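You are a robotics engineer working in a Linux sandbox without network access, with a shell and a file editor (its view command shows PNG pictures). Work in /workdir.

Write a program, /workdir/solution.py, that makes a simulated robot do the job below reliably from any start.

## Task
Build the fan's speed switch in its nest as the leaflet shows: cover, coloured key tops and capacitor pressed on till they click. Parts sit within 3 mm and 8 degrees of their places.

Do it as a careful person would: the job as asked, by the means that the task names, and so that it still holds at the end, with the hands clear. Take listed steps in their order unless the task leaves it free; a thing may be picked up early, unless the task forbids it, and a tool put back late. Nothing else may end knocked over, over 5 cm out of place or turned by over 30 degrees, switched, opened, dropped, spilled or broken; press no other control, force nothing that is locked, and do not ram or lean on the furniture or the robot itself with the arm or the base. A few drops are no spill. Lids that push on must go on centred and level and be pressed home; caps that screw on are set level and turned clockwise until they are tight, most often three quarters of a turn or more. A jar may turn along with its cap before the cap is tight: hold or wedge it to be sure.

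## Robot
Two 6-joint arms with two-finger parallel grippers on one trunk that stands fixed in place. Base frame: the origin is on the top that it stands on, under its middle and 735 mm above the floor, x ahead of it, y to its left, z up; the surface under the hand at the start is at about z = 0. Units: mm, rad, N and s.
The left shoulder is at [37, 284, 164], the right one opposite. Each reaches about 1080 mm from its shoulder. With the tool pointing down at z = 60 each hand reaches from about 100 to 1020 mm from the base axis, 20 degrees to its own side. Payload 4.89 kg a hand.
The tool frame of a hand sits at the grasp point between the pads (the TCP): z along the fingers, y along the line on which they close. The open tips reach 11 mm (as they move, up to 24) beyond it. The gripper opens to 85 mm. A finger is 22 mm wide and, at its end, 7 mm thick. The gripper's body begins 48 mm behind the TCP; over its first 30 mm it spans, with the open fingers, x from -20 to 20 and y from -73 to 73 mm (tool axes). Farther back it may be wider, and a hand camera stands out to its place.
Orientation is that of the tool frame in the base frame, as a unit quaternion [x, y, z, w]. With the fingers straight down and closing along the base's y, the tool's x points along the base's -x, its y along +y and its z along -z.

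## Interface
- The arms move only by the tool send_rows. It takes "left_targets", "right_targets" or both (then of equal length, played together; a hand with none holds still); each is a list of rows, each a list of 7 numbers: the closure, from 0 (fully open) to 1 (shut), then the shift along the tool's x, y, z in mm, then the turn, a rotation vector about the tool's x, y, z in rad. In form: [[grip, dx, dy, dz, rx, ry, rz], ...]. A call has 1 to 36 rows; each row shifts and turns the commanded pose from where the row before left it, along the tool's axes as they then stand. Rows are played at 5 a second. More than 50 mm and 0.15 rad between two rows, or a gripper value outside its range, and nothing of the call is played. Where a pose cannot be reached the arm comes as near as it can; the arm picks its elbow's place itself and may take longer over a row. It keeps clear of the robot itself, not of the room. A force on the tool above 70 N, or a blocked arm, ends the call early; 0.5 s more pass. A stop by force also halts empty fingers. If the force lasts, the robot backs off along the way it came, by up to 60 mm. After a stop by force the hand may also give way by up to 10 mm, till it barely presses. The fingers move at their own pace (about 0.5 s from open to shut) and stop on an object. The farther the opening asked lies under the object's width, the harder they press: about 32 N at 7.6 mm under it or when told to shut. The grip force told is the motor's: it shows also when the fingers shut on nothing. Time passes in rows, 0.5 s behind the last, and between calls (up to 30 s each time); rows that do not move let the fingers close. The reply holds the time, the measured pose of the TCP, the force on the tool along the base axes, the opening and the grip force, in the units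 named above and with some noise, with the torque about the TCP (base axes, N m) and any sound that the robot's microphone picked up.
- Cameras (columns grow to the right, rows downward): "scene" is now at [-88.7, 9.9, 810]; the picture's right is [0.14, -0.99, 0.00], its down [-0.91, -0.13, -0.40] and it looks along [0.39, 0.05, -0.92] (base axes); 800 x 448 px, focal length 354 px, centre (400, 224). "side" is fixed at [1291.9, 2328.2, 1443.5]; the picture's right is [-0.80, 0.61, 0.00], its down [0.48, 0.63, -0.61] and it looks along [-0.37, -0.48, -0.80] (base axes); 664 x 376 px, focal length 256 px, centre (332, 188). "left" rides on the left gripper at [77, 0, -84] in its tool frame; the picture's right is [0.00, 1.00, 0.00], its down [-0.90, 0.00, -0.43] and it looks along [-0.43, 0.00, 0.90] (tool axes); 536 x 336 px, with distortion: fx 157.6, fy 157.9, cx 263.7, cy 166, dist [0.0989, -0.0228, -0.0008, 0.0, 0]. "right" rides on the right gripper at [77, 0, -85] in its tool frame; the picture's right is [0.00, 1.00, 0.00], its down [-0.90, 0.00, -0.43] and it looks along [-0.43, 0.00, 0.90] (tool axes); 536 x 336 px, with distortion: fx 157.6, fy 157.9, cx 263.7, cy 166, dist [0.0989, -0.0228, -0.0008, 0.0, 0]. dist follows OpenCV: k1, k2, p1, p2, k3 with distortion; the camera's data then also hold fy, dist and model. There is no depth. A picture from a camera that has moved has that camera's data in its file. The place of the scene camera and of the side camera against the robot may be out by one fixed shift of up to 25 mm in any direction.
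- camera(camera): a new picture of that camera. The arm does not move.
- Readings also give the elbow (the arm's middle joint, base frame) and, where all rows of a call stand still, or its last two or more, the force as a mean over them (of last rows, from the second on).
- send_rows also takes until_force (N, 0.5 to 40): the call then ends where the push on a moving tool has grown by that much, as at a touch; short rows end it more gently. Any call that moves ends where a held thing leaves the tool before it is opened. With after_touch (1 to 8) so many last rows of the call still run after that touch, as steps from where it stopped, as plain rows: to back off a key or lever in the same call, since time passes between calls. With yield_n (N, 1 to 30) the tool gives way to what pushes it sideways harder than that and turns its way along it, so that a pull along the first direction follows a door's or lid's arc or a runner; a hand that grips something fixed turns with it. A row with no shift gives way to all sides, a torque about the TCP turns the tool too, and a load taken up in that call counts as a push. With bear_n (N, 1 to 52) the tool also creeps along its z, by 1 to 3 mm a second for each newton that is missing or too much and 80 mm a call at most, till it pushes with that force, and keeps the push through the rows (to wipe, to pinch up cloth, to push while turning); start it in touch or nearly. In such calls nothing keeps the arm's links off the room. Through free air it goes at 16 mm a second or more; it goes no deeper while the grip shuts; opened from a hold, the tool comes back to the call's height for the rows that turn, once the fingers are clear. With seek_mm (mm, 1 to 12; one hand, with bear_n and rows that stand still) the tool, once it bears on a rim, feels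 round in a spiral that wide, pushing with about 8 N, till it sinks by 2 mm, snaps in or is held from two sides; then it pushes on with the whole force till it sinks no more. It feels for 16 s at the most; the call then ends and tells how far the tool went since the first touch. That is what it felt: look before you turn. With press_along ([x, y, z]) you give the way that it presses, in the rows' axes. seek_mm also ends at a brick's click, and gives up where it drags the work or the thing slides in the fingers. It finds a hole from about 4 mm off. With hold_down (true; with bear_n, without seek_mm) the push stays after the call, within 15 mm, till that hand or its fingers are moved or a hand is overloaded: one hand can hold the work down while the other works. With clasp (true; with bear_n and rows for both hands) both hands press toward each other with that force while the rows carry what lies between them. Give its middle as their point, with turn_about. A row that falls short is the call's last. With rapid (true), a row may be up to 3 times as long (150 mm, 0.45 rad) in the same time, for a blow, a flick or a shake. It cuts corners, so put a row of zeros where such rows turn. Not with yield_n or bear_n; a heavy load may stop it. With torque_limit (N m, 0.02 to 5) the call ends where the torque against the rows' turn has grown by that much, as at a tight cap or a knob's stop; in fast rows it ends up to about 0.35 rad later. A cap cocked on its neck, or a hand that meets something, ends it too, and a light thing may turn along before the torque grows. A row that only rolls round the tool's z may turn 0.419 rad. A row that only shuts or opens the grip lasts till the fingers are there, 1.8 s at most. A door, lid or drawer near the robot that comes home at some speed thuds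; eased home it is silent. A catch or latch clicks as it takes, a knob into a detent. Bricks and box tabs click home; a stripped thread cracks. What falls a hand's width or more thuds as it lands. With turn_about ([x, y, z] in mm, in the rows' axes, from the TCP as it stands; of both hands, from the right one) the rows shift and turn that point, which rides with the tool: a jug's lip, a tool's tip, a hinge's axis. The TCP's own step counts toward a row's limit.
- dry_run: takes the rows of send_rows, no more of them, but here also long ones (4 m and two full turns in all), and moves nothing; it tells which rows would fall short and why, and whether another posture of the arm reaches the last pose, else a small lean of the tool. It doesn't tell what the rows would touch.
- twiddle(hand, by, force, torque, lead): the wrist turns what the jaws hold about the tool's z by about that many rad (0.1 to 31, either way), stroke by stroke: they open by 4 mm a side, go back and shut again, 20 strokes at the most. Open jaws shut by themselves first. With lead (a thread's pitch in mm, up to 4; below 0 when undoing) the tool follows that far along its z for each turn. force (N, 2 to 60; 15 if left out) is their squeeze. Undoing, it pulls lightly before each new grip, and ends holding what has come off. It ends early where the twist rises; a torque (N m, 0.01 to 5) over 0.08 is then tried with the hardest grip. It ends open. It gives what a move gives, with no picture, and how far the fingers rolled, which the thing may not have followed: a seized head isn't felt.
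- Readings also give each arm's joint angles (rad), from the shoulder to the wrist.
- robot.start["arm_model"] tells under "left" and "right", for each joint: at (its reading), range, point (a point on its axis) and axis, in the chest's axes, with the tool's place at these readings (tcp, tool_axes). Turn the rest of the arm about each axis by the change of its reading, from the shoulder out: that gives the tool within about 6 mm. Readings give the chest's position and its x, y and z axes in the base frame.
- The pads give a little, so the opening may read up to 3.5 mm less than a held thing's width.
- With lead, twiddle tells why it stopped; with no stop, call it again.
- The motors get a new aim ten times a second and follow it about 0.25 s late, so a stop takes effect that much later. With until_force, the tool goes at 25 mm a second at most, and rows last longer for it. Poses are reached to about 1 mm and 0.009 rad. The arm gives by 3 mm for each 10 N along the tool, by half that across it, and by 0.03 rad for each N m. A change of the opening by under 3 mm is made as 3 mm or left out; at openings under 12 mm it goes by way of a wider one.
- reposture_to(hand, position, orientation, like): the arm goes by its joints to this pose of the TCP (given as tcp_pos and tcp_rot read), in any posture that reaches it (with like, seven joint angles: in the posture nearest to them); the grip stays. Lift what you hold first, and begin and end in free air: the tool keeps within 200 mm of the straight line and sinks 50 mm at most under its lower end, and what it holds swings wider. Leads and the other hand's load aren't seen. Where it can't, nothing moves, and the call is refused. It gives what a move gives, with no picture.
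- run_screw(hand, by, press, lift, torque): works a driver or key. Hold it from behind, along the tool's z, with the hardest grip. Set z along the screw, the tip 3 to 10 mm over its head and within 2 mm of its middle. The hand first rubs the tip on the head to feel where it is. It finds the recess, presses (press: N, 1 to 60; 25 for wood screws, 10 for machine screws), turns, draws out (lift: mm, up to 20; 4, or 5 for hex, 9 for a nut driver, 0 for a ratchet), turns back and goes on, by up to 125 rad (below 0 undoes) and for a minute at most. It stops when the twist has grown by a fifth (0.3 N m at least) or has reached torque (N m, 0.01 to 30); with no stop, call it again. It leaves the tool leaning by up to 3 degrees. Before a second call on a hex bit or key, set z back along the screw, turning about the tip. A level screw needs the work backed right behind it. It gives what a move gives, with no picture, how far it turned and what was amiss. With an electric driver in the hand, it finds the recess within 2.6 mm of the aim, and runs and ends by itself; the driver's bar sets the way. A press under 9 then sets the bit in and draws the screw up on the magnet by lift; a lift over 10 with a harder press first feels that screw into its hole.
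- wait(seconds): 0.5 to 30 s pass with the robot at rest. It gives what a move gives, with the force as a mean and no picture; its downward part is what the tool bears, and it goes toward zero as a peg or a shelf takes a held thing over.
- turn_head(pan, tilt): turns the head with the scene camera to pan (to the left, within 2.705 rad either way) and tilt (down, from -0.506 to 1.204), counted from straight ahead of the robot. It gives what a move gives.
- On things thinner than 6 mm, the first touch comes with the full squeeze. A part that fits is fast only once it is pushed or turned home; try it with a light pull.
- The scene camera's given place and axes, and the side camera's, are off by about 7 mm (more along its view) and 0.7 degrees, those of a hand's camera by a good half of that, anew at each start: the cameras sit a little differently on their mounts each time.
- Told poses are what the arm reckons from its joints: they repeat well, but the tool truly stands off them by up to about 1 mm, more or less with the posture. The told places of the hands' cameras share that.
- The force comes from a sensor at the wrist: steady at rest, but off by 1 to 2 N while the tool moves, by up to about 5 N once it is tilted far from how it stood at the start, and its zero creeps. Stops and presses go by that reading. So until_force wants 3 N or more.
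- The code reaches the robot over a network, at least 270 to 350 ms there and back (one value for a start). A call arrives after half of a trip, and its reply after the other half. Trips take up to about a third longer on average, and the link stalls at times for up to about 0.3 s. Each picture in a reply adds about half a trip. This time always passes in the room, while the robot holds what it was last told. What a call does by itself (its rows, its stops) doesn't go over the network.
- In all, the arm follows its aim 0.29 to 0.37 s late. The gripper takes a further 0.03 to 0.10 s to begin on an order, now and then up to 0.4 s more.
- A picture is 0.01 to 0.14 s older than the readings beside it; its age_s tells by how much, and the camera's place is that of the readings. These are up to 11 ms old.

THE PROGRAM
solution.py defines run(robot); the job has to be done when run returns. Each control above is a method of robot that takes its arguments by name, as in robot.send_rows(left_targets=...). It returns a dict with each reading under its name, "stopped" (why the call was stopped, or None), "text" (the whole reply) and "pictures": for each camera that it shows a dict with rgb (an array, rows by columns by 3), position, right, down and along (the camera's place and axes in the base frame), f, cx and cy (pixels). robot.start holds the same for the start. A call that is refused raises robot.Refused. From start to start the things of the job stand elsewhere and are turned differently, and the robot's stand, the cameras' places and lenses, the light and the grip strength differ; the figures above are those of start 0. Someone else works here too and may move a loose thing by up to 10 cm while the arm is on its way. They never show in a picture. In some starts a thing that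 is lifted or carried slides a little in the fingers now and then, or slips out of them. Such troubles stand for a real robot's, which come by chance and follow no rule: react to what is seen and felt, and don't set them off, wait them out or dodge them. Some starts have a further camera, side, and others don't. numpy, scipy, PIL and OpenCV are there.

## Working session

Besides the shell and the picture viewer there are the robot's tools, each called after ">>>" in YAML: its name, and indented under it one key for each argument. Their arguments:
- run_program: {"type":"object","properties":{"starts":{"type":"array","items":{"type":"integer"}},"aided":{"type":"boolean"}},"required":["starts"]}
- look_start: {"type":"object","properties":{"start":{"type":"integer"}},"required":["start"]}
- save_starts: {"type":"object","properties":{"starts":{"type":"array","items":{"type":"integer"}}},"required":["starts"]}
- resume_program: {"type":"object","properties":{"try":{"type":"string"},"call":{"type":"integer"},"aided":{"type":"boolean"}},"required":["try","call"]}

Start 0 reads:
t: 0.0
left_tcp_pos: [608.9, 193.1, 289.6]
left_tcp_rot: [0.0, 1.0, 0.0, 0.0]
left_ft_force: [0.0, 0.0, 0.0]
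left_wrist_torque: [0.0, 0.0, 0.0]
left_finger_gap: 85.3
left_finger_force: 0.1
left_joint angles: [0.164, 0.211, 0.0, 1.482, 1.695, 1.571, 0.164]
left_elbow: [147.0, 398.9, 580.0]
right_tcp_pos: [560.1, -238.5, 270.3]
right_tcp_rot: [0.0, 1.0, 0.0, 0.0]
right_ft_force: [0.0, 0.0, 0.0]
right_wrist_torque: [0.0, 0.0, 0.0]
right_finger_gap: 85.3
right_finger_force: 0.0
right_joint angles: [0.094, 0.072, 0.0, 1.693, 1.765, 1.571, 0.094]
right_elbow: [89.1, -409.9, 588.0]
chest position: [0.2, 0.2, 163.9]
chest axes: [[1.0, -0.0002, 0.0], [0.0002, 1.0, 0.0], [0.0, 0.0, 1.0]]
head pan, tilt: [0.138, 1.161]
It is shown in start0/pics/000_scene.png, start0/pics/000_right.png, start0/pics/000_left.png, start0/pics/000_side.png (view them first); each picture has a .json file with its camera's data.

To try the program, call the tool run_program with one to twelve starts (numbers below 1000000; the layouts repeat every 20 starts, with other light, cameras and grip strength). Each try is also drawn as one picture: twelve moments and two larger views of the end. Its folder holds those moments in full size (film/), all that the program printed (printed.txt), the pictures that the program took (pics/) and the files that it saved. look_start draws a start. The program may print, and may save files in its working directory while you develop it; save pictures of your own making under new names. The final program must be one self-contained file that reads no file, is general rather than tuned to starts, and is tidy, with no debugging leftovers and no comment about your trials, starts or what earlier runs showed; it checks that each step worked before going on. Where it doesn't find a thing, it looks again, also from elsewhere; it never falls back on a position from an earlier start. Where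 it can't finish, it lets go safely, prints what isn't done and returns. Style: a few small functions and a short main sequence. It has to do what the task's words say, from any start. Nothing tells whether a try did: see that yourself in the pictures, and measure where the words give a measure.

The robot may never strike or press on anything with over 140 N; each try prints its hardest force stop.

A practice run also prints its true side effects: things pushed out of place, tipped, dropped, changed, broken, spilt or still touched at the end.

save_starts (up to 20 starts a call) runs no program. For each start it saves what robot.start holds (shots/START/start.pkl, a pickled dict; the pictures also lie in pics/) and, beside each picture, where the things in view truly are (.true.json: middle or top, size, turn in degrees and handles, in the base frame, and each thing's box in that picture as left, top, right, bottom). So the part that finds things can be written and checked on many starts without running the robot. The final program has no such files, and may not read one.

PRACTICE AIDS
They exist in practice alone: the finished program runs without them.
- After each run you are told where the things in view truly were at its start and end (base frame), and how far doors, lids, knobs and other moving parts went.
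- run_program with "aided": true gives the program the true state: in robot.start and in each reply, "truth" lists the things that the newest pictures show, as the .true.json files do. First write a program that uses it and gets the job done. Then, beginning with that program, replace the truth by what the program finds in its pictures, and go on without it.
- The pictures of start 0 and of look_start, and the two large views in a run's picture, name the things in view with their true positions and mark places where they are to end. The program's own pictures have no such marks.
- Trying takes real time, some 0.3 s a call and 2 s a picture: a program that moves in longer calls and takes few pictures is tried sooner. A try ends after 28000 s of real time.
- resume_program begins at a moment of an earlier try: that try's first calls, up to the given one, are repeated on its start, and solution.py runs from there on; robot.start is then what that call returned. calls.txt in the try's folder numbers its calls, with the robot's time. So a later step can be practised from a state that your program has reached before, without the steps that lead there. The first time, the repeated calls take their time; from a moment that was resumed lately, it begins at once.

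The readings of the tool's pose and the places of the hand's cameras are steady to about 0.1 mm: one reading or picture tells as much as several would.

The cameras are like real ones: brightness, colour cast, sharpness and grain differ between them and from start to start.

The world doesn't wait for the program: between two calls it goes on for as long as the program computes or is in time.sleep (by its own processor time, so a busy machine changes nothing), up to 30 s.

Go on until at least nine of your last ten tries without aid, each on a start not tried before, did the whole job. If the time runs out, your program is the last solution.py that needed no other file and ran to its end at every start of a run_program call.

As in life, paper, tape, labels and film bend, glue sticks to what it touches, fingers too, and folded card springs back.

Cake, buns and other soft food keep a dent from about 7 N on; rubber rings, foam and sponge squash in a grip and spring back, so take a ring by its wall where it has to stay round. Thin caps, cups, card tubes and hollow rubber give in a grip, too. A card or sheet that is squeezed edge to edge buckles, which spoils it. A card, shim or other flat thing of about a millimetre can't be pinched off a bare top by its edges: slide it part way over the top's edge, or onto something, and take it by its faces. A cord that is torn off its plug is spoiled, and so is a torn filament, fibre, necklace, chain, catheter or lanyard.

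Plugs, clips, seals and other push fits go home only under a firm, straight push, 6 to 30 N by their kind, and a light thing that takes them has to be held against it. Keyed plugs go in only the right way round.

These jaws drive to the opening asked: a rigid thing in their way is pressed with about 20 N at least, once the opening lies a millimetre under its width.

```bash
cd /workdir; ls -laR . | head -50; cat start0/pics/*.json; nproc; free -g; python3 -V; pip list 2>/dev/null
```

```text
.:
total 16
drwxr-xr-x  4 agent agent 4096 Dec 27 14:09 .
drwxr-xr-x 22 root  root  4096 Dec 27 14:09 ..
drwxr-xr-x  2 agent agent 4096 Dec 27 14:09 pics
drwxr-xr-x  3 agent agent 4096 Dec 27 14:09 start0

./pics:
total 8
drwxr-xr-x 2 agent agent 4096 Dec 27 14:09 .
drwxr-xr-x 4 agent agent 4096 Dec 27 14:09 ..

./start0:
total 12
drwxr-xr-x 3 agent agent 4096 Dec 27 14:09 .
drwxr-xr-x 4 agent agent 4096 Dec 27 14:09 ..
drwxr-xr-x 2 agent agent 4096 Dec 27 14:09 pics

./start0/pics:
total 1536
drwxr-xr-x 2 agent agent   4096 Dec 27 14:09 .
drwxr-xr-x 3 agent agent   4096 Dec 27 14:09 ..
-rw-r--r-- 1 agent agent    267 Jan  1  1970 000_left.json
-rw-r--r-- 1 agent agent 302665 Jan  1  1970 000_left.png
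-rw-r--r-- 1 agent agent    264 Jan  1  1970 000_right.json
-rw-r--r-- 1 agent agent 236600 Jan  1  1970 000_right.png
-rw-r--r-- 1 agent agent    193 Jan  1  1970 000_scene.json
-rw-r--r-- 1 agent agent 551894 Jan  1  1970 000_scene.png
-rw-r--r-- 1 agent agent    196 Jan  1  1970 000_side.json
-rw-r--r-- 1 agent agent 453573 Jan  1  1970 000_side.png
{"position": [532.1, 194.5, 374.3], "right": [0.0004, 1.0, -0.0011], "down": [0.902, 0.0001, 0.4318], "along": [0.4318, -0.0011, -0.902], "f": 157.6, "cx": 263.7, "cy": 166.0, "fy": 157.9, "dist": [0.0989, -0.0228, -0.0008, 0.0, 0], "model": "radial", "age_s": 0.029}{"position": [483.6, -238.4, 355.1], "right": [0.0005, 1.0, -0.0009], "down": [0.9024, 0.0, 0.431], "along": [0.431, -0.001, -0.9024], "f": 157.6, "cx": 263.7, "cy": 166.0, "fy": 157.9, "dist": [0.0989, -0.0228, -0.0008, 0.0, 0], "model": "radial", "age_s": 0.031}{"position": [-88.7, 9.9, 810.0], "right": [0.1372, -0.9905, 0.0], "down": [-0.9086, -0.1259, -0.3982], "along": [0.3944, 0.0547, -0.9173], "f": 354.3, "cx": 400.0, "cy": 224.0, "age_s": 0.035}{"position": [1291.9, 2328.2, 1443.5], "right": [-0.7961, 0.6052, 0.0], "down": [0.4812, 0.633, -0.6064], "along": [-0.367, -0.4828, -0.7951], "f": 256.0, "cx": 332.0, "cy": 188.0, "age_s": 0.042}2
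               total        used        free      shared  buff/cache   available
Mem:               3           0           3           0           0           3
Swap:              0           0           0
Python 3.13.15
```

View /workdir/start0/pics/000_scene.png

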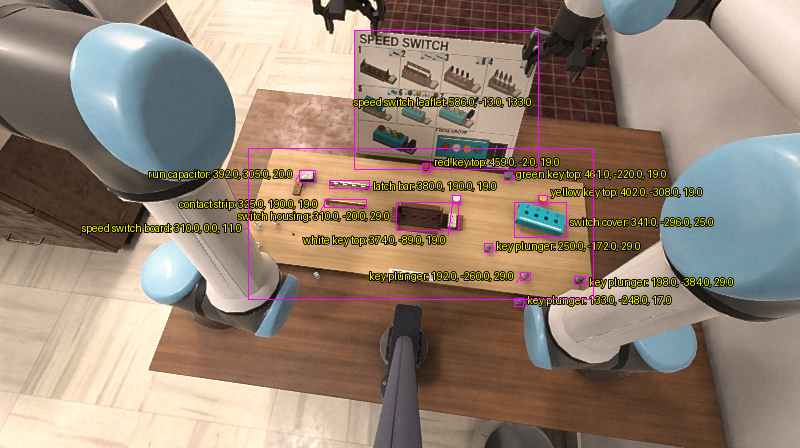

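View /workdir/start0/pics/000_right.png

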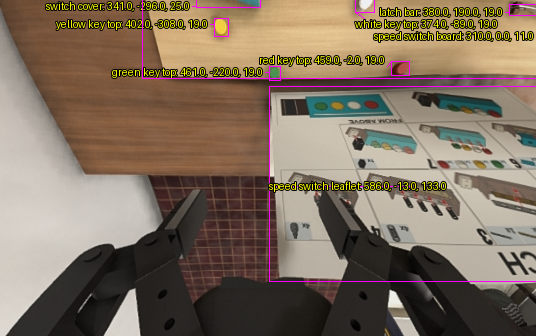

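View /workdir/start0/pics/000_left.png

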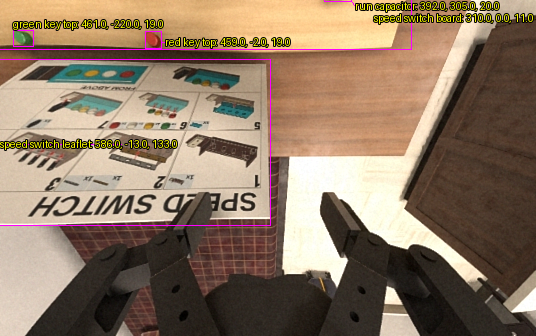

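View /workdir/start0/pics/000_side.png

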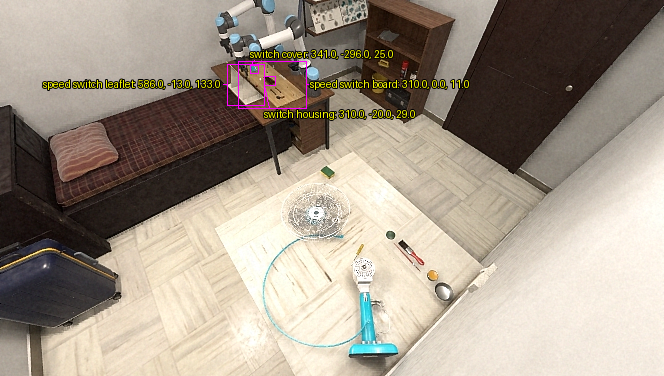

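>>> save_starts:
  starts: [0,1,2,3,4,5,6,7,8,9,10,11,12,13,14,15,16,17,18,19]

```text
shots/0: start.pkl, pics/000_scene.true.json, pics/000_right.true.json, pics/000_left.true.json, pics/000_side.true.json
shots/1: start.pkl, pics/000_scene.true.json, pics/000_right.true.json, pics/000_left.true.json
shots/2: start.pkl, pics/000_scene.true.json, pics/000_right.true.json, pics/000_left.true.json, pics/000_side.true.json
shots/3: start.pkl, pics/000_scene.true.json, pics/000_right.true.json, pics/000_left.true.json, pics/000_side.true.json
shots/4: start.pkl, pics/000_scene.true.json, pics/000_right.true.json, pics/000_left.true.json, pics/000_side.true.json
shots/5: start.pkl, pics/000_scene.true.json, pics/000_right.true.json, pics/000_left.true.json, pics/000_side.true.json
shots/6: start.pkl, pics/000_scene.true.json, pics/000_right.true.json, pics/000_left.true.json, pics/000_side.true.json
shots/7: start.pkl, pics/000_scene.true.json, pics/000_right.true.json, pics/000_left.true.json, pics/000_side.true.json
shots/8: start.pkl, pics/000_scene.true.json, pics/000_right.true.json, pics/000_left.true.json, pics/000_side.true.json
shots/9: start.pkl, pics/000_scene.true.json, pics/000_right.true.json, pics/000_left.true.json, pics/000_side.true.json
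shots/10: start.pkl, pics/000_scene.true.json, pics/000_right.true.json, pics/000_left.true.json, pics/000_side.true.json
shots/11: start.pkl, pics/000_scene.true.json, pics/000_right.true.json, pics/000_left.true.json, pics/000_side.true.json
shots/12: start.pkl, pics/000_scene.true.json, pics/000_right.true.json, pics/000_left.true.json, pics/000_side.true.json
shots/13: start.pkl, pics/000_scene.true.json, pics/000_right.true.json, pics/000_left.true.json, pics/000_side.true.json
shots/14: start.pkl, pics/000_scene.true.json, pics/000_right.true.json, pics/000_left.true.json, pics/000_side.true.json
shots/15: start.pkl, pics/000_scene.true.json, pics/000_right.true.json, pics/000_left.true.json, pics/000_side.true.json
shots/16: start.pkl, pics/000_scene.true.json, pics/000_right.true.json, pics/000_left.true.json, pics/000_side.true.json
shots/17: start.pkl, pics/000_scene.true.json, pics/000_right.true.json, pics/000_left.true.json, pics/000_side.true.json
shots/18: start.pkl, pics/000_scene.true.json, pics/000_right.true.json, pics/000_left.true.json, pics/000_side.true.json
shots/19: start.pkl, pics/000_scene.true.json, pics/000_right.true.json, pics/000_left.true.json, pics/000_side.true.json
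```

```bash
cd /workdir; ls shots/0 shots/0/pics; cat shots/0/pics/000_scene.true.json; echo; python3 -c "
import pickle
d=pickle.load(open('shots/0/start.pkl','rb'))
for k,v in d.items():
    if k=='pictures':
        for c,p in v.items(): print(c,{a:(b if a!='rgb' else b.shape) for a,b in p.items()})
    else: print(k,':',v)
"; python3 -c "
import cv2,scipy,numpy;print(cv2.__version__,scipy.__version__,numpy.__version__)
import importlib
for m in ['matplotlib','torch','sklearn','skimage','numba','mujoco']:
    print(m, importlib.util.find_spec(m) is not None)
"; which gcc g++ cc
```

```text
shots/0:
pics
start.pkl

shots/0/pics:
000_left.json
000_left.png
000_left.true.json
000_right.json
000_right.png
000_right.true.json
000_scene.json
000_scene.png
000_scene.true.json
000_side.json
000_side.png
000_side.true.json
{"time_s": 0.0, "things": [{"name": "latch bar", "centre": [380.0, 190.0, 19.0], "size": [105.0, 2.0, 14.0], "yaw": -90.0, "tilt": 0, "foot_top_z": [12.0, 26.0], "box": [329, 180, 369, 188]}, {"name": "contact strip", "centre": [325.0, 190.0, 19.0], "size": [105.0, 2.0, 14.0], "yaw": -90.0, "tilt": 0, "foot_top_z": [12.0, 26.0], "box": [324, 199, 366, 207]}, {"name": "key plunger", "centre": [250.0, -172.0, 29.0], "size": [16.0, 15.0, 34.0], "yaw": 89.0, "tilt": 0, "foot_top_z": [12.0, 46.0], "box": [484, 243, 492, 252]}, {"name": "key plunger", "centre": [192.0, -260.0, 29.0], "size": [16.0, 15.0, 34.0], "yaw": 62.0, "tilt": 0, "foot_top_z": [12.0, 46.0], "box": [520, 272, 530, 280]}, {"name": "key plunger", "centre": [133.0, -248.0, 17.0], "size": [16.0, 15.0, 34.0], "yaw": 116.0, "tilt": 0, "foot_top_z": [0.0, 34.0], "box": [514, 298, 523, 306]}, {"name": "key plunger", "centre": [198.0, -384.0, 29.0], "size": [16.0, 15.0, 34.0], "yaw": 132.0, "tilt": 0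, "foot_top_z": [12.0, 46.0], "box": [574, 276, 585, 284]}, {"name": "red key top", "centre": [459.0, -2.0, 19.0], "size": [19.0, 19.0, 13.0], "yaw": -1.0, "tilt": 0, "foot_top_z": [12.0, 25.0], "box": [422, 163, 430, 172]}, {"name": "white key top", "centre": [374.0, -89.0, 19.0], "size": [19.0, 19.0, 13.0], "yaw": 12.0, "tilt": 0, "foot_top_z": [12.0, 25.0], "box": [452, 195, 460, 203]}, {"name": "yellow key top", "centre": [402.0, -308.0, 19.0], "size": [19.0, 19.0, 13.0], "yaw": -100.0, "tilt": 0, "foot_top_z": [12.0, 25.0], "box": [538, 195, 547, 204]}, {"name": "green key top", "centre": [461.0, -220.0, 19.0], "size": [19.0, 19.0, 13.0], "yaw": -9.0, "tilt": 0, "foot_top_z": [12.0, 25.0], "box": [504, 172, 512, 180]}, {"name": "switch cover", "centre": [341.0, -296.0, 25.0], "size": [112.0, 50.0, 26.0], "yaw": 78.0, "tilt": 0, "foot_top_z": [12.0, 39.0], "box": [514, 202, 566, 237]}, {"name": "run capacitor", "centre": [392.0, 305.0, 20.0], "size": [16.0, 36.0, 34.0], "yaw": 9.0, "tilt": 90, "foot_top_z": [12.0, 28.0], "box": [299, 170, 315, 182]}, {"name": "speed switch leaflet", "centre": [586.0, -13.0, 133.0], "size": [420.0, 193.0, 265.0], "yaw": -89.0, "tilt": 0, "foot_top_z": [0.0, 265.0], "box": [354, 30, 538, 169]}, {"name": "switch housing", "centre": [310.0, -20.0, 29.0], "size": [152.0, 50.0, 34.0], "yaw": -90.0, "tilt": 0, "foot_top_z": [12.0, 46.0], "box": [396, 202, 458, 230]}, {"name": "speed switch board", "centre": [310.0, 0.0, 11.0], "size": [840.0, 320.0, 22.0], "yaw": -90.0, "tilt": 0, "foot_top_z": [0.0, 22.0], "box": [248, 148, 593, 299]}]}
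stopped : None
text : t: 0.0
left_tcp_pos: [608.9, 193.1, 289.6]
left_tcp_rot: [0.0, 1.0, 0.0, 0.0]
left_ft_force: [0.0, 0.0, 0.0]
left_wrist_torque: [0.0, 0.0, 0.0]
left_finger_gap: 85.3
left_finger_force: 0.1
left_joint angles: [0.164, 0.211, 0.0, 1.482, 1.695, 1.571, 0.164]
left_elbow: [147.0, 398.9, 580.0]
right_tcp_pos: [560.1, -238.5, 270.3]
right_tcp_rot: [0.0, 1.0, 0.0, 0.0]
right_ft_force: [0.0, 0.0, 0.0]
right_wrist_torque: [0.0, 0.0, 0.0]
right_finger_gap: 85.3
right_finger_force: 0.0
right_joint angles: [0.094, 0.072, 0.0, 1.693, 1.765, 1.571, 0.094]
right_elbow: [89.1, -409.9, 588.0]
chest position: [0.2, 0.2, 163.9]
chest axes: [[1.0, -0.0002, 0.0], [0.0002, 1.0, 0.0], [0.0, 0.0, 1.0]]
head pan, tilt: [0.138, 1.161]
t : 0.0
left_tcp_pos : [608.9, 193.1, 289.6]
left_tcp_rot : [0.0, 1.0, 0.0, 0.0]
left_ft_force : [0.0, 0.0, 0.0]
left_wrist_torque : [0.0, 0.0, 0.0]
left_finger_gap : 85.3
left_finger_force : 0.1
left_joint angles : [0.164, 0.211, 0.0, 1.482, 1.695, 1.571, 0.164]
left_elbow : [147.0, 398.9, 580.0]
right_tcp_pos : [560.1, -238.5, 270.3]
right_tcp_rot : [0.0, 1.0, 0.0, 0.0]
right_ft_force : [0.0, 0.0, 0.0]
right_wrist_torque : [0.0, 0.0, 0.0]
right_finger_gap : 85.3
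right_finger_force : 0.0
right_joint angles : [0.094, 0.072, 0.0, 1.693, 1.765, 1.571, 0.094]
right_elbow : [89.1, -409.9, 588.0]
chest position : [0.2, 0.2, 163.9]
chest axes : [[1.0, -0.0002, 0.0], [0.0002, 1.0, 0.0], [0.0, 0.0, 1.0]]
head pan, tilt : [0.138, 1.161]
scene {'position': array([-88.7,   9.9, 810. ]), 'right': array([ 0.1372, -0.9905,  0.    ]), 'down': array([-0.9086, -0.1259, -0.3982]), 'along': array([ 0.3944,  0.0547, -0.9173]), 'f': 354.3, 'cx': 400.0, 'cy': 224.0, 'age_s': 0.035, 'rgb': (448, 800, 3)}
right {'position': array([ 483.6, -238.4,  355.1]), 'right': array([ 5.e-04,  1.e+00, -9.e-04]), 'down': array([0.9024, 0.    , 0.431 ]), 'along': array([ 0.431 , -0.001 , -0.9024]), 'f': 157.6, 'cx': 263.7, 'cy': 166.0, 'fy': 157.9, 'dist': array([ 0.0989, -0.0228, -0.0008,  0.    ,  0.    ]), 'model': 'radial', 'age_s': 0.031, 'rgb': (336, 536, 3)}
left {'position': array([532.1, 194.5, 374.3]), 'right': array([ 4.0e-04,  1.0e+00, -1.1e-03]), 'down': array([9.020e-01, 1.000e-04, 4.318e-01]), 'along': array([ 0.4318, -0.0011, -0.902 ]), 'f': 157.6, 'cx': 263.7, 'cy': 166.0, 'fy': 157.9, 'dist': array([ 0.0989, -0.0228, -0.0008,  0.    ,  0.    ]), 'model': 'radial', 'age_s': 0.029, 'rgb': (336, 536, 3)}
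side {'position': array([1291.9, 2328.2, 1443.5]), 'right': array([-0.7961,  0.6052,  0.    ]), 'down': array([ 0.4812,  0.633 , -0.6064]), 'along': array([-0.367 , -0.4828, -0.7951]), 'f': 256.0, 'cx': 332.0, 'cy': 188.0, 'age_s': 0.042, 'rgb': (376, 664, 3)}
arm_model : {'left': {'at': [0.16371, 0.21153, 0.0, 1.48213, 1.69419, 1.57062, 0.16371], 'range': [[-2.96706, 2.96706], [-1.65806, 1.95477], [0.0, 0.0], [0.03491, 2.86234], [-1.15192, 4.76475], [-2.96706, 2.96706], [-3.05433, 3.05433]], 'point': [[60.0, 420.0, 0.0], [37.5, 283.8, 0.0], [37.5, 283.8, 0.0], [146.9, 398.5, 415.6], [530.7, 335.1, 367.5], [510.0, 209.8, 367.5], [608.7, 193.5, 267.6]], 'axis': [[0.0, 0.0, -1.0], [0.1631, 0.9866, 0.0], [0.0, 0.0, 0.0], [0.1631, 0.9866, 0.0], [-0.1631, -0.9866, 0.0], [0.9866, -0.1631, 0.0005], [-0.0004, 0.0003, 1.0]], 'slides': [False, False, False, False, False, False, False], 'tcp': [608.8, 193.4, 125.5], 'tool_axes': [[-1.0, 0.0001, -0.0004], [0.0001, 1.0, -0.0003], [0.0004, -0.0003, -1.0]]}, 'right': {'at': [0.09407, 0.07156, 0.0, 1.69297, 1.76453, 1.5708, 0.09425], 'range': [[-2.96706, 2.96706], [-1.65806, 1.95477], [0.0, 0.0], [0.03491, 2.86234], [-1.15192, 4.76475], [-2.96706, 2.96706], [-3.05433, 3.05433]], 'point': [[60.0, -420.0, 0.0], [47.0, -282.6, 0.0], [47.0, -282.6, 0.0], [89.6, -410.2, 424.0], [472.5, -374.1, 348.5], [460.6, -247.6, 348.5], [560.2, -238.2, 248.5]], 'axis': [[0.0, 0.0, 1.0], [-0.0939, 0.9956, 0.0], [0.0, 0.0, 0.0], [-0.0939, 0.9956, 0.0], [0.0939, -0.9956, 0.0], [-0.9956, -0.0939, -0.0001], [0.0001, 0.0, -1.0]], 'slides': [False, False, False, False, False, False, False], 'tcp': [560.2, -238.2, 106.5], 'tool_axes': [[-1.0, 0.0002, -0.0001], [0.0002, 1.0, 0.0], [0.0001, 0.0, -1.0]]}}
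4.12.0 1.16.1 2.3.5
matplotlib False
torch False
sklearn False
skimage False
numba False
mujoco Truewhich: no gcc in (/usr/local/sbin:/usr/local/bin:/usr/sbin:/usr/bin:/sbin:/bin)
which: no g++ in (/usr/local/sbin:/usr/local/bin:/usr/sbin:/usr/bin:/sbin:/bin)
which: no cc in (/usr/local/sbin:/usr/local/bin:/usr/sbin:/usr/bin:/sbin:/bin)
```

```bash
cd /workdir; mkdir -p tmp; cat > tmp/list.py <<'E'
import json,pickle,glob
for s in range(20):
    d=pickle.load(open(f'shots/{s}/start.pkl','rb'))
    T={}
    t=json.load(open(f'shots/{s}/pics/000_scene.true.json'))['things']
    print('==',s,d['left_tcp_pos'],d['right_tcp_pos'],d['head pan, tilt'],d['pictures']['scene']['position'],d['pictures']['scene']['f'],d['pictures']['left']['f'],d['chest position'])
    print('  '+'; '.join(f"{x['name'].replace('speed switch ','').replace(' key top','').replace('key ','').replace('switch ','')} {int(x['centre'][0])},{int(x['centre'][1])},{int(x['centre'][2])} y{int(x['yaw'])}"+(f" t{x['tilt']}" if x['tilt'] else '') for x in t))
E
python3 tmp/list.py
python3 -c "
import cv2
im=cv2.imread('shots/0/pics/000_scene.png')
cv2.imwrite('tmp/a.png',cv2.resize(im[20:320,230:610],None,fx=4,fy=4,interpolation=cv2.INTER_CUBIC))
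"
```

```text
== 0 [608.9, 193.1, 289.6] [560.1, -238.5, 270.3] [0.138, 1.161] [-88.7   9.9 810. ] 354.3 157.6 [0.2, 0.2, 163.9]
  latch bar 380,190,19 y-90; contact strip 325,190,19 y-90; plunger 250,-172,29 y89; plunger 192,-260,29 y62; plunger 133,-248,17 y116; plunger 198,-384,29 y132; red 459,-2,19 y-1; white 374,-89,19 y12; yellow 402,-308,19 y-100; green 461,-220,19 y-9; cover 341,-296,25 y78; run capacitor 392,305,20 y9 t90; leaflet 586,-13,133 y-89; housing 310,-20,29 y-90; board 310,0,11 y-90
== 1 [606.8, 336.1, 309.0] [526.4, -192.9, 307.6] [0.145, 0.948] [-68.8  13.3 827.6] 269.3 157.6 [0.0, -0.1, 163.9]
  latch bar 430,240,19 y-90; contact strip 375,240,19 y-90; plunger 185,-163,17 y104; plunger 295,-219,29 y-168; plunger 241,-199,29 y-132; plunger 277,-325,29 y-105; red 337,226,19 y101; white 496,36,19 y3; yellow 416,-313,19 y13; green 357,-265,19 y37; cover 462,-214,25 y-47; run capacitor 410,433,20 y95 t90; leaflet 632,50,133 y-90; housing 360,30,29 y-90; board 360,50,11 y-90
== 2 [563.2, 232.6, 262.1] [620.9, -232.0, 292.7] [0.143, 1.044] [-77.3  11.9 819.1] 284.2 157.6 [-0.0, 0.1, 164.0]
  latch bar 380,190,19 y-90; contact strip 325,190,19 y-90; plunger 204,-249,29 y4; plunger 249,-243,29 y-168; plunger 129,-165,17 y94; plunger 161,-322,29 y-38; red 451,-22,19 y-164; white 373,-100,19 y-52; yellow 294,-268,19 y113; green 306,-390,19 y63; cover 346,-255,25 y-91; run capacitor 408,320,20 y-127 t90; leaflet 582,0,133 y-90; board 310,0,11 y-90; housing 310,-20,29 y-90
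== 3 [681.9, 257.4, 251.2] [528.0, -190.0, 339.9] [0.155, 1.145] [-87.2  11.5 811.2] 356.4 157.6 [-0.1, 0.0, 164.0]
  latch bar 380,190,19 y-90; contact strip 325,190,19 y-90; plunger 240,-126,29 y6; plunger 131,-179,17 y72; plunger 186,-171,29 y167; plunger 223,-357,29 y-173; red 404,-51,19 y-139; white 451,-33,19 y-55; yellow 341,-377,19 y134; green 316,-261,19 y150; cover 385,-220,25 y-90; run capacitor 324,392,20 y-36 t90; leaflet 582,0,133 y-90; housing 310,-20,29 y-90; board 310,0,11 y-90
== 4 [592.8, 257.7, 341.9] [625.9, -231.0, 278.7] [-0.021, 1.093] [-81.1  -1.6 815.2] 278.1 157.6 [-0.2, -0.2, 164.0]
  latch bar 430,190,19 y-90; contact strip 375,190,19 y-90; plunger 297,-231,29 y97; plunger 308,-284,29 y-154; plunger 233,-193,29 y-65; red 387,-198,19 y34; white 488,-89,19 y74; yellow 352,-238,19 y-176; green 375,-350,19 y-54; cover 473,-254,25 y-178; run capacitor 348,408,20 y92 t90; leaflet 632,0,133 y-90; housing 360,-20,29 y-90; board 360,0,11 y-90
== 5 [540.7, 148.8, 295.5] [478.0, -293.5, 303.4] [0.115, 1.157] [-88.2   8.3 810.3] 325.2 157.6 [0.0, -0.0, 164.0]
  latch bar 380,190,19 y-90; contact strip 325,190,19 y-90; plunger 136,-235,17 y-42; plunger 191,-232,29 y-132; plunger 178,-142,29 y-70; plunger 225,-338,29 y-74; red 462,64,19 y76; white 409,-146,19 y-107; yellow 296,-396,19 y-139; green 283,-324,19 y-104; cover 372,-274,25 y-56; run capacitor 298,295,20 y-49 t90; leaflet 584,107,133 y-91; board 310,0,11 y-90; housing 310,-20,29 y-90
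== 6 [560.6, 18.7, 357.9] [285.7, -614.3, 274.1] [-0.29, 1.147] [-89.6 -20.9 811. ] 322.0 157.6 [0.1, -0.1, 164.0]
  latch bar 380,140,19 y-90; contact strip 325,140,19 y-90; plunger 232,-368,29 y125; plunger 136,-297,17 y75; plunger 141,-191,17 y-167; plunger 171,-376,29 y-173; red 396,-175,19 y159; white 417,-6,19 y142; yellow 327,-424,19 y-91; green 291,-436,19 y-49; cover 385,-340,25 y110; run capacitor 400,241,20 y-27 t90; leaflet 582,-50,133 y-90; housing 310,-70,29 y-90; board 310,-50,11 y-90
== 7 [621.4, 69.7, 250.6] [547.2, -383.2, 326.6] [0.042, 1.098] [-81.7   3.3 814.7] 338.3 157.6 [0.2, 0.0, 164.1]
  latch bar 430,140,19 y-90; contact strip 375,140,19 y-90; plunger 281,-317,29 y112; plunger 224,-244,29 y-82; plunger 298,-387,29 y-15; plunger 227,-419,29 y160; red 414,-268,19 y155; white 464,-120,19 y-50; yellow 345,-300,19 y-90; green 486,-279,19 y163; cover 464,-370,25 y38; run capacitor 425,303,20 y-28 t90; leaflet 632,-51,133 y-90; board 360,-50,11 y-90; housing 360,-70,29 y-90Traceback (most recent call last):
  File "/workdir/tmp/list.py", line 6, in <module>
    print('==',s,d['left_tcp_pos'],d['right_tcp_pos'],d['head pan, tilt'],d['pictures']['scene']['position'],d['pictures']['scene']['f'],d['pictures']['left']['f'],d['chest position'])
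                                                      ~^^^^^^^^^^^^^^^^^^
KeyError: 'head pan, tilt'
```

View /workdir/tmp/a.png

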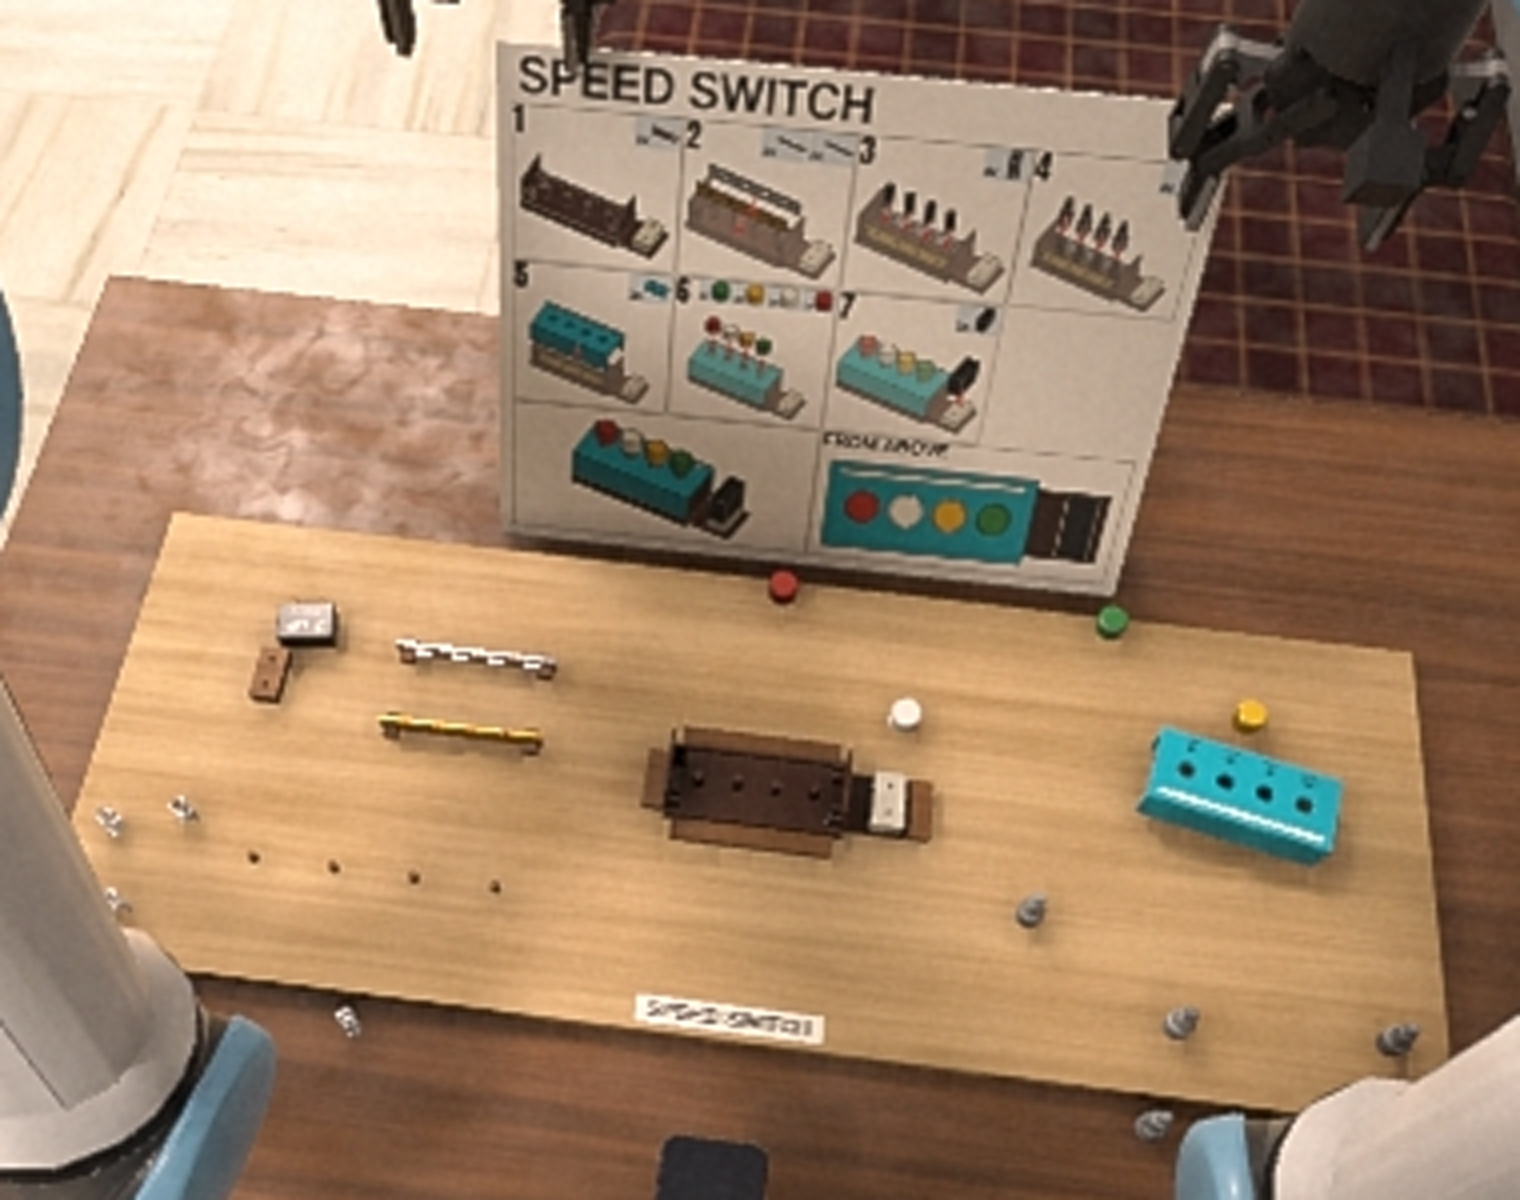

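```bash
cd /workdir; sed -i "s/d\['head pan, tilt'\]/d.get('head pan, tilt')/" tmp/list.py; python3 tmp/list.py | tail -24; python3 -c "
import pickle
d=pickle.load(open('shots/8/start.pkl','rb'))
print(d['text']); print(d['arm_model'])
import json,glob,collections
c=collections.Counter()
for f in glob.glob('shots/*/pics/*.true.json'):
    for t in json.load(open(f))['things']: c[(t['name'],tuple(t['size']))]+=1
print(c)
"
python3 -c "
import cv2,numpy as np
for k in range(2):
  ims=[cv2.resize(cv2.imread(f'shots/{s}/pics/000_scene.png'),(640,358)) for s in range(1+k*9,10+k*9)]
  cv2.imwrite(f'tmp/m{k}.png',np.vstack([np.hstack(ims[i*3:i*3+3]) for i in range(3)]))
"
```

```text
== 8 [508.2, 238.1, 277.0] [506.8, -240.7, 315.2] None [ -99.3 -376.5 1329.7] 367.7 157.6 [0.2, 0.2, 163.9]
  latch bar 430,190,19 y-90; contact strip 375,190,19 y-90; plunger 308,-184,29 y-90; red 411,-165,19 y-23; white 487,-11,19 y137; yellow 361,-244,19 y-135; green 502,-242,19 y140; cover 487,-301,25 y7; run capacitor 515,272,20 y12 t90; leaflet 632,0,133 y-90; board 360,0,11 y-90; housing 360,-20,29 y-90
== 9 [524.6, 199.6, 319.7] [504.4, -316.1, 303.4] [-0.056, 1.105] [-82.5  -4.3 814.2] 372.2 157.6 [0.1, -0.0, 164.1]
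  latch bar 430,140,19 y-90; contact strip 375,140,19 y-90; plunger 232,-177,29 y-173; plunger 303,-140,29 y-76; plunger 309,-225,29 y119; plunger 187,-338,17 y45; red 480,-113,19 y-96; white 353,-186,19 y75; yellow 331,-399,19 y0; green 483,-340,19 y83; cover 423,-349,25 y-77; run capacitor 418,349,20 y8 t90; leaflet 632,-50,133 y-90; housing 360,-70,29 y-90; board 360,-50,11 y-90
== 10 [513.9, 227.3, 295.7] [546.1, -127.1, 292.0] None [-616.9 -102.7 1117.1] 404.6 157.6 [0.2, 0.1, 163.9]
  latch bar 430,240,19 y-90; contact strip 375,240,19 y-90; plunger 184,-149,17 y151; plunger 170,-178,7 y57 t102; plunger 265,-105,29 y-2; red 457,-44,19 y-146; white 385,-102,19 y76; yellow 364,-254,19 y-61; green 370,-317,19 y-126; cover 450,-183,25 y76; run capacitor 334,350,20 y151 t90; leaflet 632,50,133 y-90; housing 360,30,29 y-90; board 360,50,11 y-90
== 11 [516.8, 219.2, 279.9] [506.1, -241.8, 328.8] None [-221.5  -52.  1498.4] 289.7 157.6 [0.1, -0.1, 164.0]
  latch bar 430,190,19 y-90; contact strip 375,190,19 y-90; plunger 304,-369,29 y-64; spring 310,288,24 y79; red 464,-55,19 y-107; white 435,-175,19 y128; yellow 483,-229,19 y-84; green 514,-280,19 y120; cover 393,-365,25 y155; run capacitor 326,336,20 y-150 t90; leaflet 632,0,133 y-90; board 360,0,11 y-90; housing 360,-20,29 y-90
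== 12 [557.3, 62.8, 314.3] [521.1, -392.3, 308.2] [-0.07, 1.075] [-79.7  -5.6 816.4] 267.1 157.6 [-0.0, -0.1, 164.1]
  latch bar 430,140,19 y-90; contact strip 375,140,19 y-90; plunger 286,-412,29 y-154; plunger 202,-233,29 y47; red 496,-200,19 y76; white 445,-151,19 y52; yellow 483,-284,19 y3; green 363,-295,19 y21; cover 448,-387,25 y-131; run capacitor 505,200,20 y-40 t90; leaflet 634,-69,133 y-90; housing 360,-70,29 y-90; board 360,-50,11 y-90
== 13 [592.6, 207.8, 280.2] [619.2, -238.6, 277.9] [0.33, 1.173] [-93.1  22.9 809.1] 282.4 157.6 [-0.0, 0.1, 164.1]
  latch bar 430,240,19 y-90; contact strip 375,240,19 y-90; plunger 232,-116,29 y30; plunger 299,-300,29 y-38; plunger 252,-192,29 y-45; plunger 222,-313,29 y9; red 464,39,19 y173; white 458,116,19 y103; yellow 509,-196,19 y67; green 474,-265,19 y57; cover 410,-260,25 y-93; run capacitor 448,361,20 y180 t90; leaflet 632,50,133 y-90; board 360,50,11 y-90; housing 360,30,29 y-90
== 14 [612.4, 233.9, 251.2] [610.4, -219.3, 303.6] None [1809.1 -454.  1415.7] 558.3 157.6 [0.0, 0.0, 164.1]
  latch bar 430,240,19 y-90; contact strip 375,240,19 y-90; plunger 302,-45,29 y38; plunger 249,-324,29 y-92; red 452,-49,19 y59; white 451,-119,19 y-64; yellow 410,-319,19 y52; green 373,-276,19 y-172; cover 466,-255,25 y-10; run capacitor 338,301,20 y-163 t90; leaflet 636,66,133 y-91; board 360,50,11 y-90; housing 360,30,29 y-90
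== 15 [537.6, 161.4, 290.4] [505.4, -321.1, 339.2] [-0.014, 1.126] [-84.4  -1.  812.5] 322.9 157.6 [-0.0, -0.0, 164.0]
  latch bar 430,140,19 y-90; contact strip 375,140,19 y-90; plunger 288,-168,29 y-76; spring 288,108,24 y-54; plunger 208,-200,29 y-93; plunger 207,-329,29 y-19; red 473,-179,19 y-77; white 428,-260,19 y140; yellow 425,-302,19 y-165; green 383,-316,19 y-126; cover 369,-442,25 y-151; run capacitor 381,377,17 y90 t91; leaflet 632,-50,133 y-90; board 360,-50,11 y-90; housing 360,-70,29 y-90
== 16 [532.1, 178.7, 321.2] [596.3, -385.3, 271.5] None [-277.5   62.  1512.3] 350.0 157.6 [-0.0, -0.1, 164.0]
  latch bar 430,240,19 y-90; contact strip 375,240,19 y-90; plunger 307,-119,29 y167; red 375,-120,19 y35; white 460,86,19 y102; yellow 356,-253,19 y73; green 354,-305,19 y-150; cover 455,-251,25 y-162; run capacitor 321,235,20 y35 t90; leaflet 636,41,133 y-90; housing 360,30,29 y-90; board 360,50,11 y-90
== 17 [498.4, 258.1, 346.5] [615.4, -248.6, 272.7] [0.103, 1.079] [-80.2   8.2 816.3] 312.1 157.6 [-0.1, 0.1, 164.0]
  latch bar 430,240,19 y-90; contact strip 375,240,19 y-90; plunger 216,-75,29 y28; plunger 231,-177,29 y-25; spring 275,250,24 y-90; plunger 294,-317,29 y109; plunger 228,-286,29 y57; red 489,-68,19 y53; white 467,9,19 y95; yellow 438,-285,19 y76; green 331,-340,19 y177; cover 461,-192,25 y-176; run capacitor 317,343,20 y70 t90; leaflet 632,50,133 y-90; board 360,50,11 y-90; housing 360,30,29 y-90
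== 18 [575.3, 393.5, 318.0] [544.0, -137.6, 269.4] [0.007, 1.082] [-8.01e+01  6.00e-01  8.16e+02] 280.5 157.6 [-0.0, -0.1, 163.8]
  latch bar 430,240,19 y-90; contact strip 375,240,19 y-90; plunger 283,-52,29 y113; plunger 226,-125,29 y15; plunger 288,-245,29 y65; plunger 180,-228,17 y158; red 498,-1,19 y-23; white 477,-60,19 y63; yellow 447,-213,19 y-145; green 371,-197,19 y98; cover 363,-330,25 y-17; run capacitor 496,273,20 y71 t90; leaflet 638,72,133 y-90; housing 360,30,29 y-90; board 360,50,11 y-90
== 19 [509.1, 235.4, 352.7] [588.5, -253.3, 319.0] [-0.047, 1.126] [-84.5  -3.6 812.6] 371.2 157.6 [-0.1, 0.1, 164.0]
  latch bar 380,190,19 y-90; contact strip 325,190,19 y-90; spring 155,282,24 y33; plunger 231,-319,29 y85; spring 196,304,24 y-161; plunger 222,-99,29 y66; plunger 180,-244,29 y3; plunger 199,-278,29 y2; red 389,-183,19 y107; white 416,-94,19 y70; yellow 338,-230,19 y-91; green 303,-393,19 y10; cover 441,-229,25 y-94; run capacitor 271,355,20 y13 t90; leaflet 587,-16,133 y-91
t: 0.0
left_tcp_pos: [508.2, 238.1, 277.0]
left_tcp_rot: [0.0, 1.0, 0.0, 0.0]
left_ft_force: [0.0, 0.0, 0.0]
left_wrist_torque: [0.0, 0.0, 0.0]
left_finger_gap: 85.2
left_finger_force: 0.0
left_joint angles: [0.105, -0.049, 0.0, 1.798, 1.749, 1.571, 0.105]
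left_elbow: [38.0, 414.9, 589.0]
right_tcp_pos: [506.8, -240.7, 315.2]
right_tcp_rot: [0.001, 1.0, 0.0, 0.0]
right_ft_force: [0.0, 0.0, 0.0]
right_wrist_torque: [0.0, 0.0, 0.0]
right_finger_gap: 85.2
right_finger_force: 0.1
right_joint angles: [0.099, -0.068, 0.0, 1.717, 1.649, 1.571, 0.101]
right_elbow: [31.0, -416.0, 588.1]
chest position: [0.2, 0.2, 163.9]
chest axes: [[1.0, -0.0002, 0.0], [0.0002, 1.0, 0.0], [0.0, 0.0, 1.0]]
{'left': {'at': [0.10507, -0.04957, 0.0, 1.79839, 1.74865, 1.5708, 0.10455], 'range': [[-2.96706, 2.96706], [-1.65806, 1.95477], [0.0, 0.0], [0.03491, 2.86234], [-1.15192, 4.76475], [-2.96706, 2.96706], [-3.05433, 3.05433]], 'point': [[60.0, 420.0, 0.0], [45.5, 282.8, 0.0], [45.5, 282.8, 0.0], [38.3, 415.2, 424.5], [422.0, 374.8, 355.1], [408.7, 248.5, 355.1], [508.1, 238.0, 255.1]], 'axis': [[0.0, 0.0, -1.0], [0.105, 0.9945, 0.0], [0.0, 0.0, 0.0], [0.105, 0.9945, 0.0], [-0.105, -0.9945, 0.0], [0.9945, -0.105, 0.0], [0.0, 0.0, 1.0]], 'slides': [False, False, False, False, False, False, False], 'tcp': [508.1, 238.0, 113.1], 'tool_axes': [[-1.0, 0.0006, 0.0], [0.0006, 1.0, 0.0], [0.0, 0.0, -1.0]]}, 'right': {'at': [0.09983, -0.06737, 0.0, 1.71671, 1.65003, 1.57062, 0.10053], 'range': [[-2.96706, 2.96706], [-1.65806, 1.95477], [0.0, 0.0], [0.03491, 2.86234], [-1.15192, 4.76475], [-2.96706, 2.96706], [-3.05433, 3.05433]], 'point': [[60.0, -420.0, 0.0], [46.3, -282.7, 0.0], [46.3, -282.7, 0.0], [30.9, -415.9, 424.1], [419.7, -377.0, 393.3], [407.1, -250.6, 393.3], [506.6, -240.6, 293.4]], 'axis': [[0.0, 0.0, 1.0], [-0.0996, 0.995, 0.0], [0.0, 0.0, 0.0], [-0.0996, 0.995, 0.0], [0.0996, -0.995, 0.0], [-0.995, -0.0996, -0.0006], [0.0006, 0.0002, -1.0]], 'slides': [False, False, False, False, False, False, False], 'tcp': [506.7, -240.6, 151.3], 'tool_axes':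 [[-1.0, 0.0008, -0.0006], [0.0008, 1.0, 0.0002], [0.0006, 0.0002, -1.0]]}}
Counter({('key plunger', (16.0, 15.0, 34.0)): 252, ('latch bar', (105.0, 2.0, 14.0)): 79, ('contact strip', (105.0, 2.0, 14.0)): 79, ('red key top', (19.0, 19.0, 13.0)): 79, ('white key top', (19.0, 19.0, 13.0)): 79, ('yellow key top', (19.0, 19.0, 13.0)): 79, ('green key top', (19.0, 19.0, 13.0)): 79, ('switch cover', (112.0, 50.0, 26.0)): 79, ('run capacitor', (16.0, 36.0, 34.0)): 79, ('speed switch leaflet', (420.0, 193.0, 265.0)): 79, ('switch housing', (152.0, 50.0, 34.0)): 75, ('speed switch board', (840.0, 320.0, 22.0)): 75, ('key spring', (10.0, 10.0, 24.0)): 20})
```

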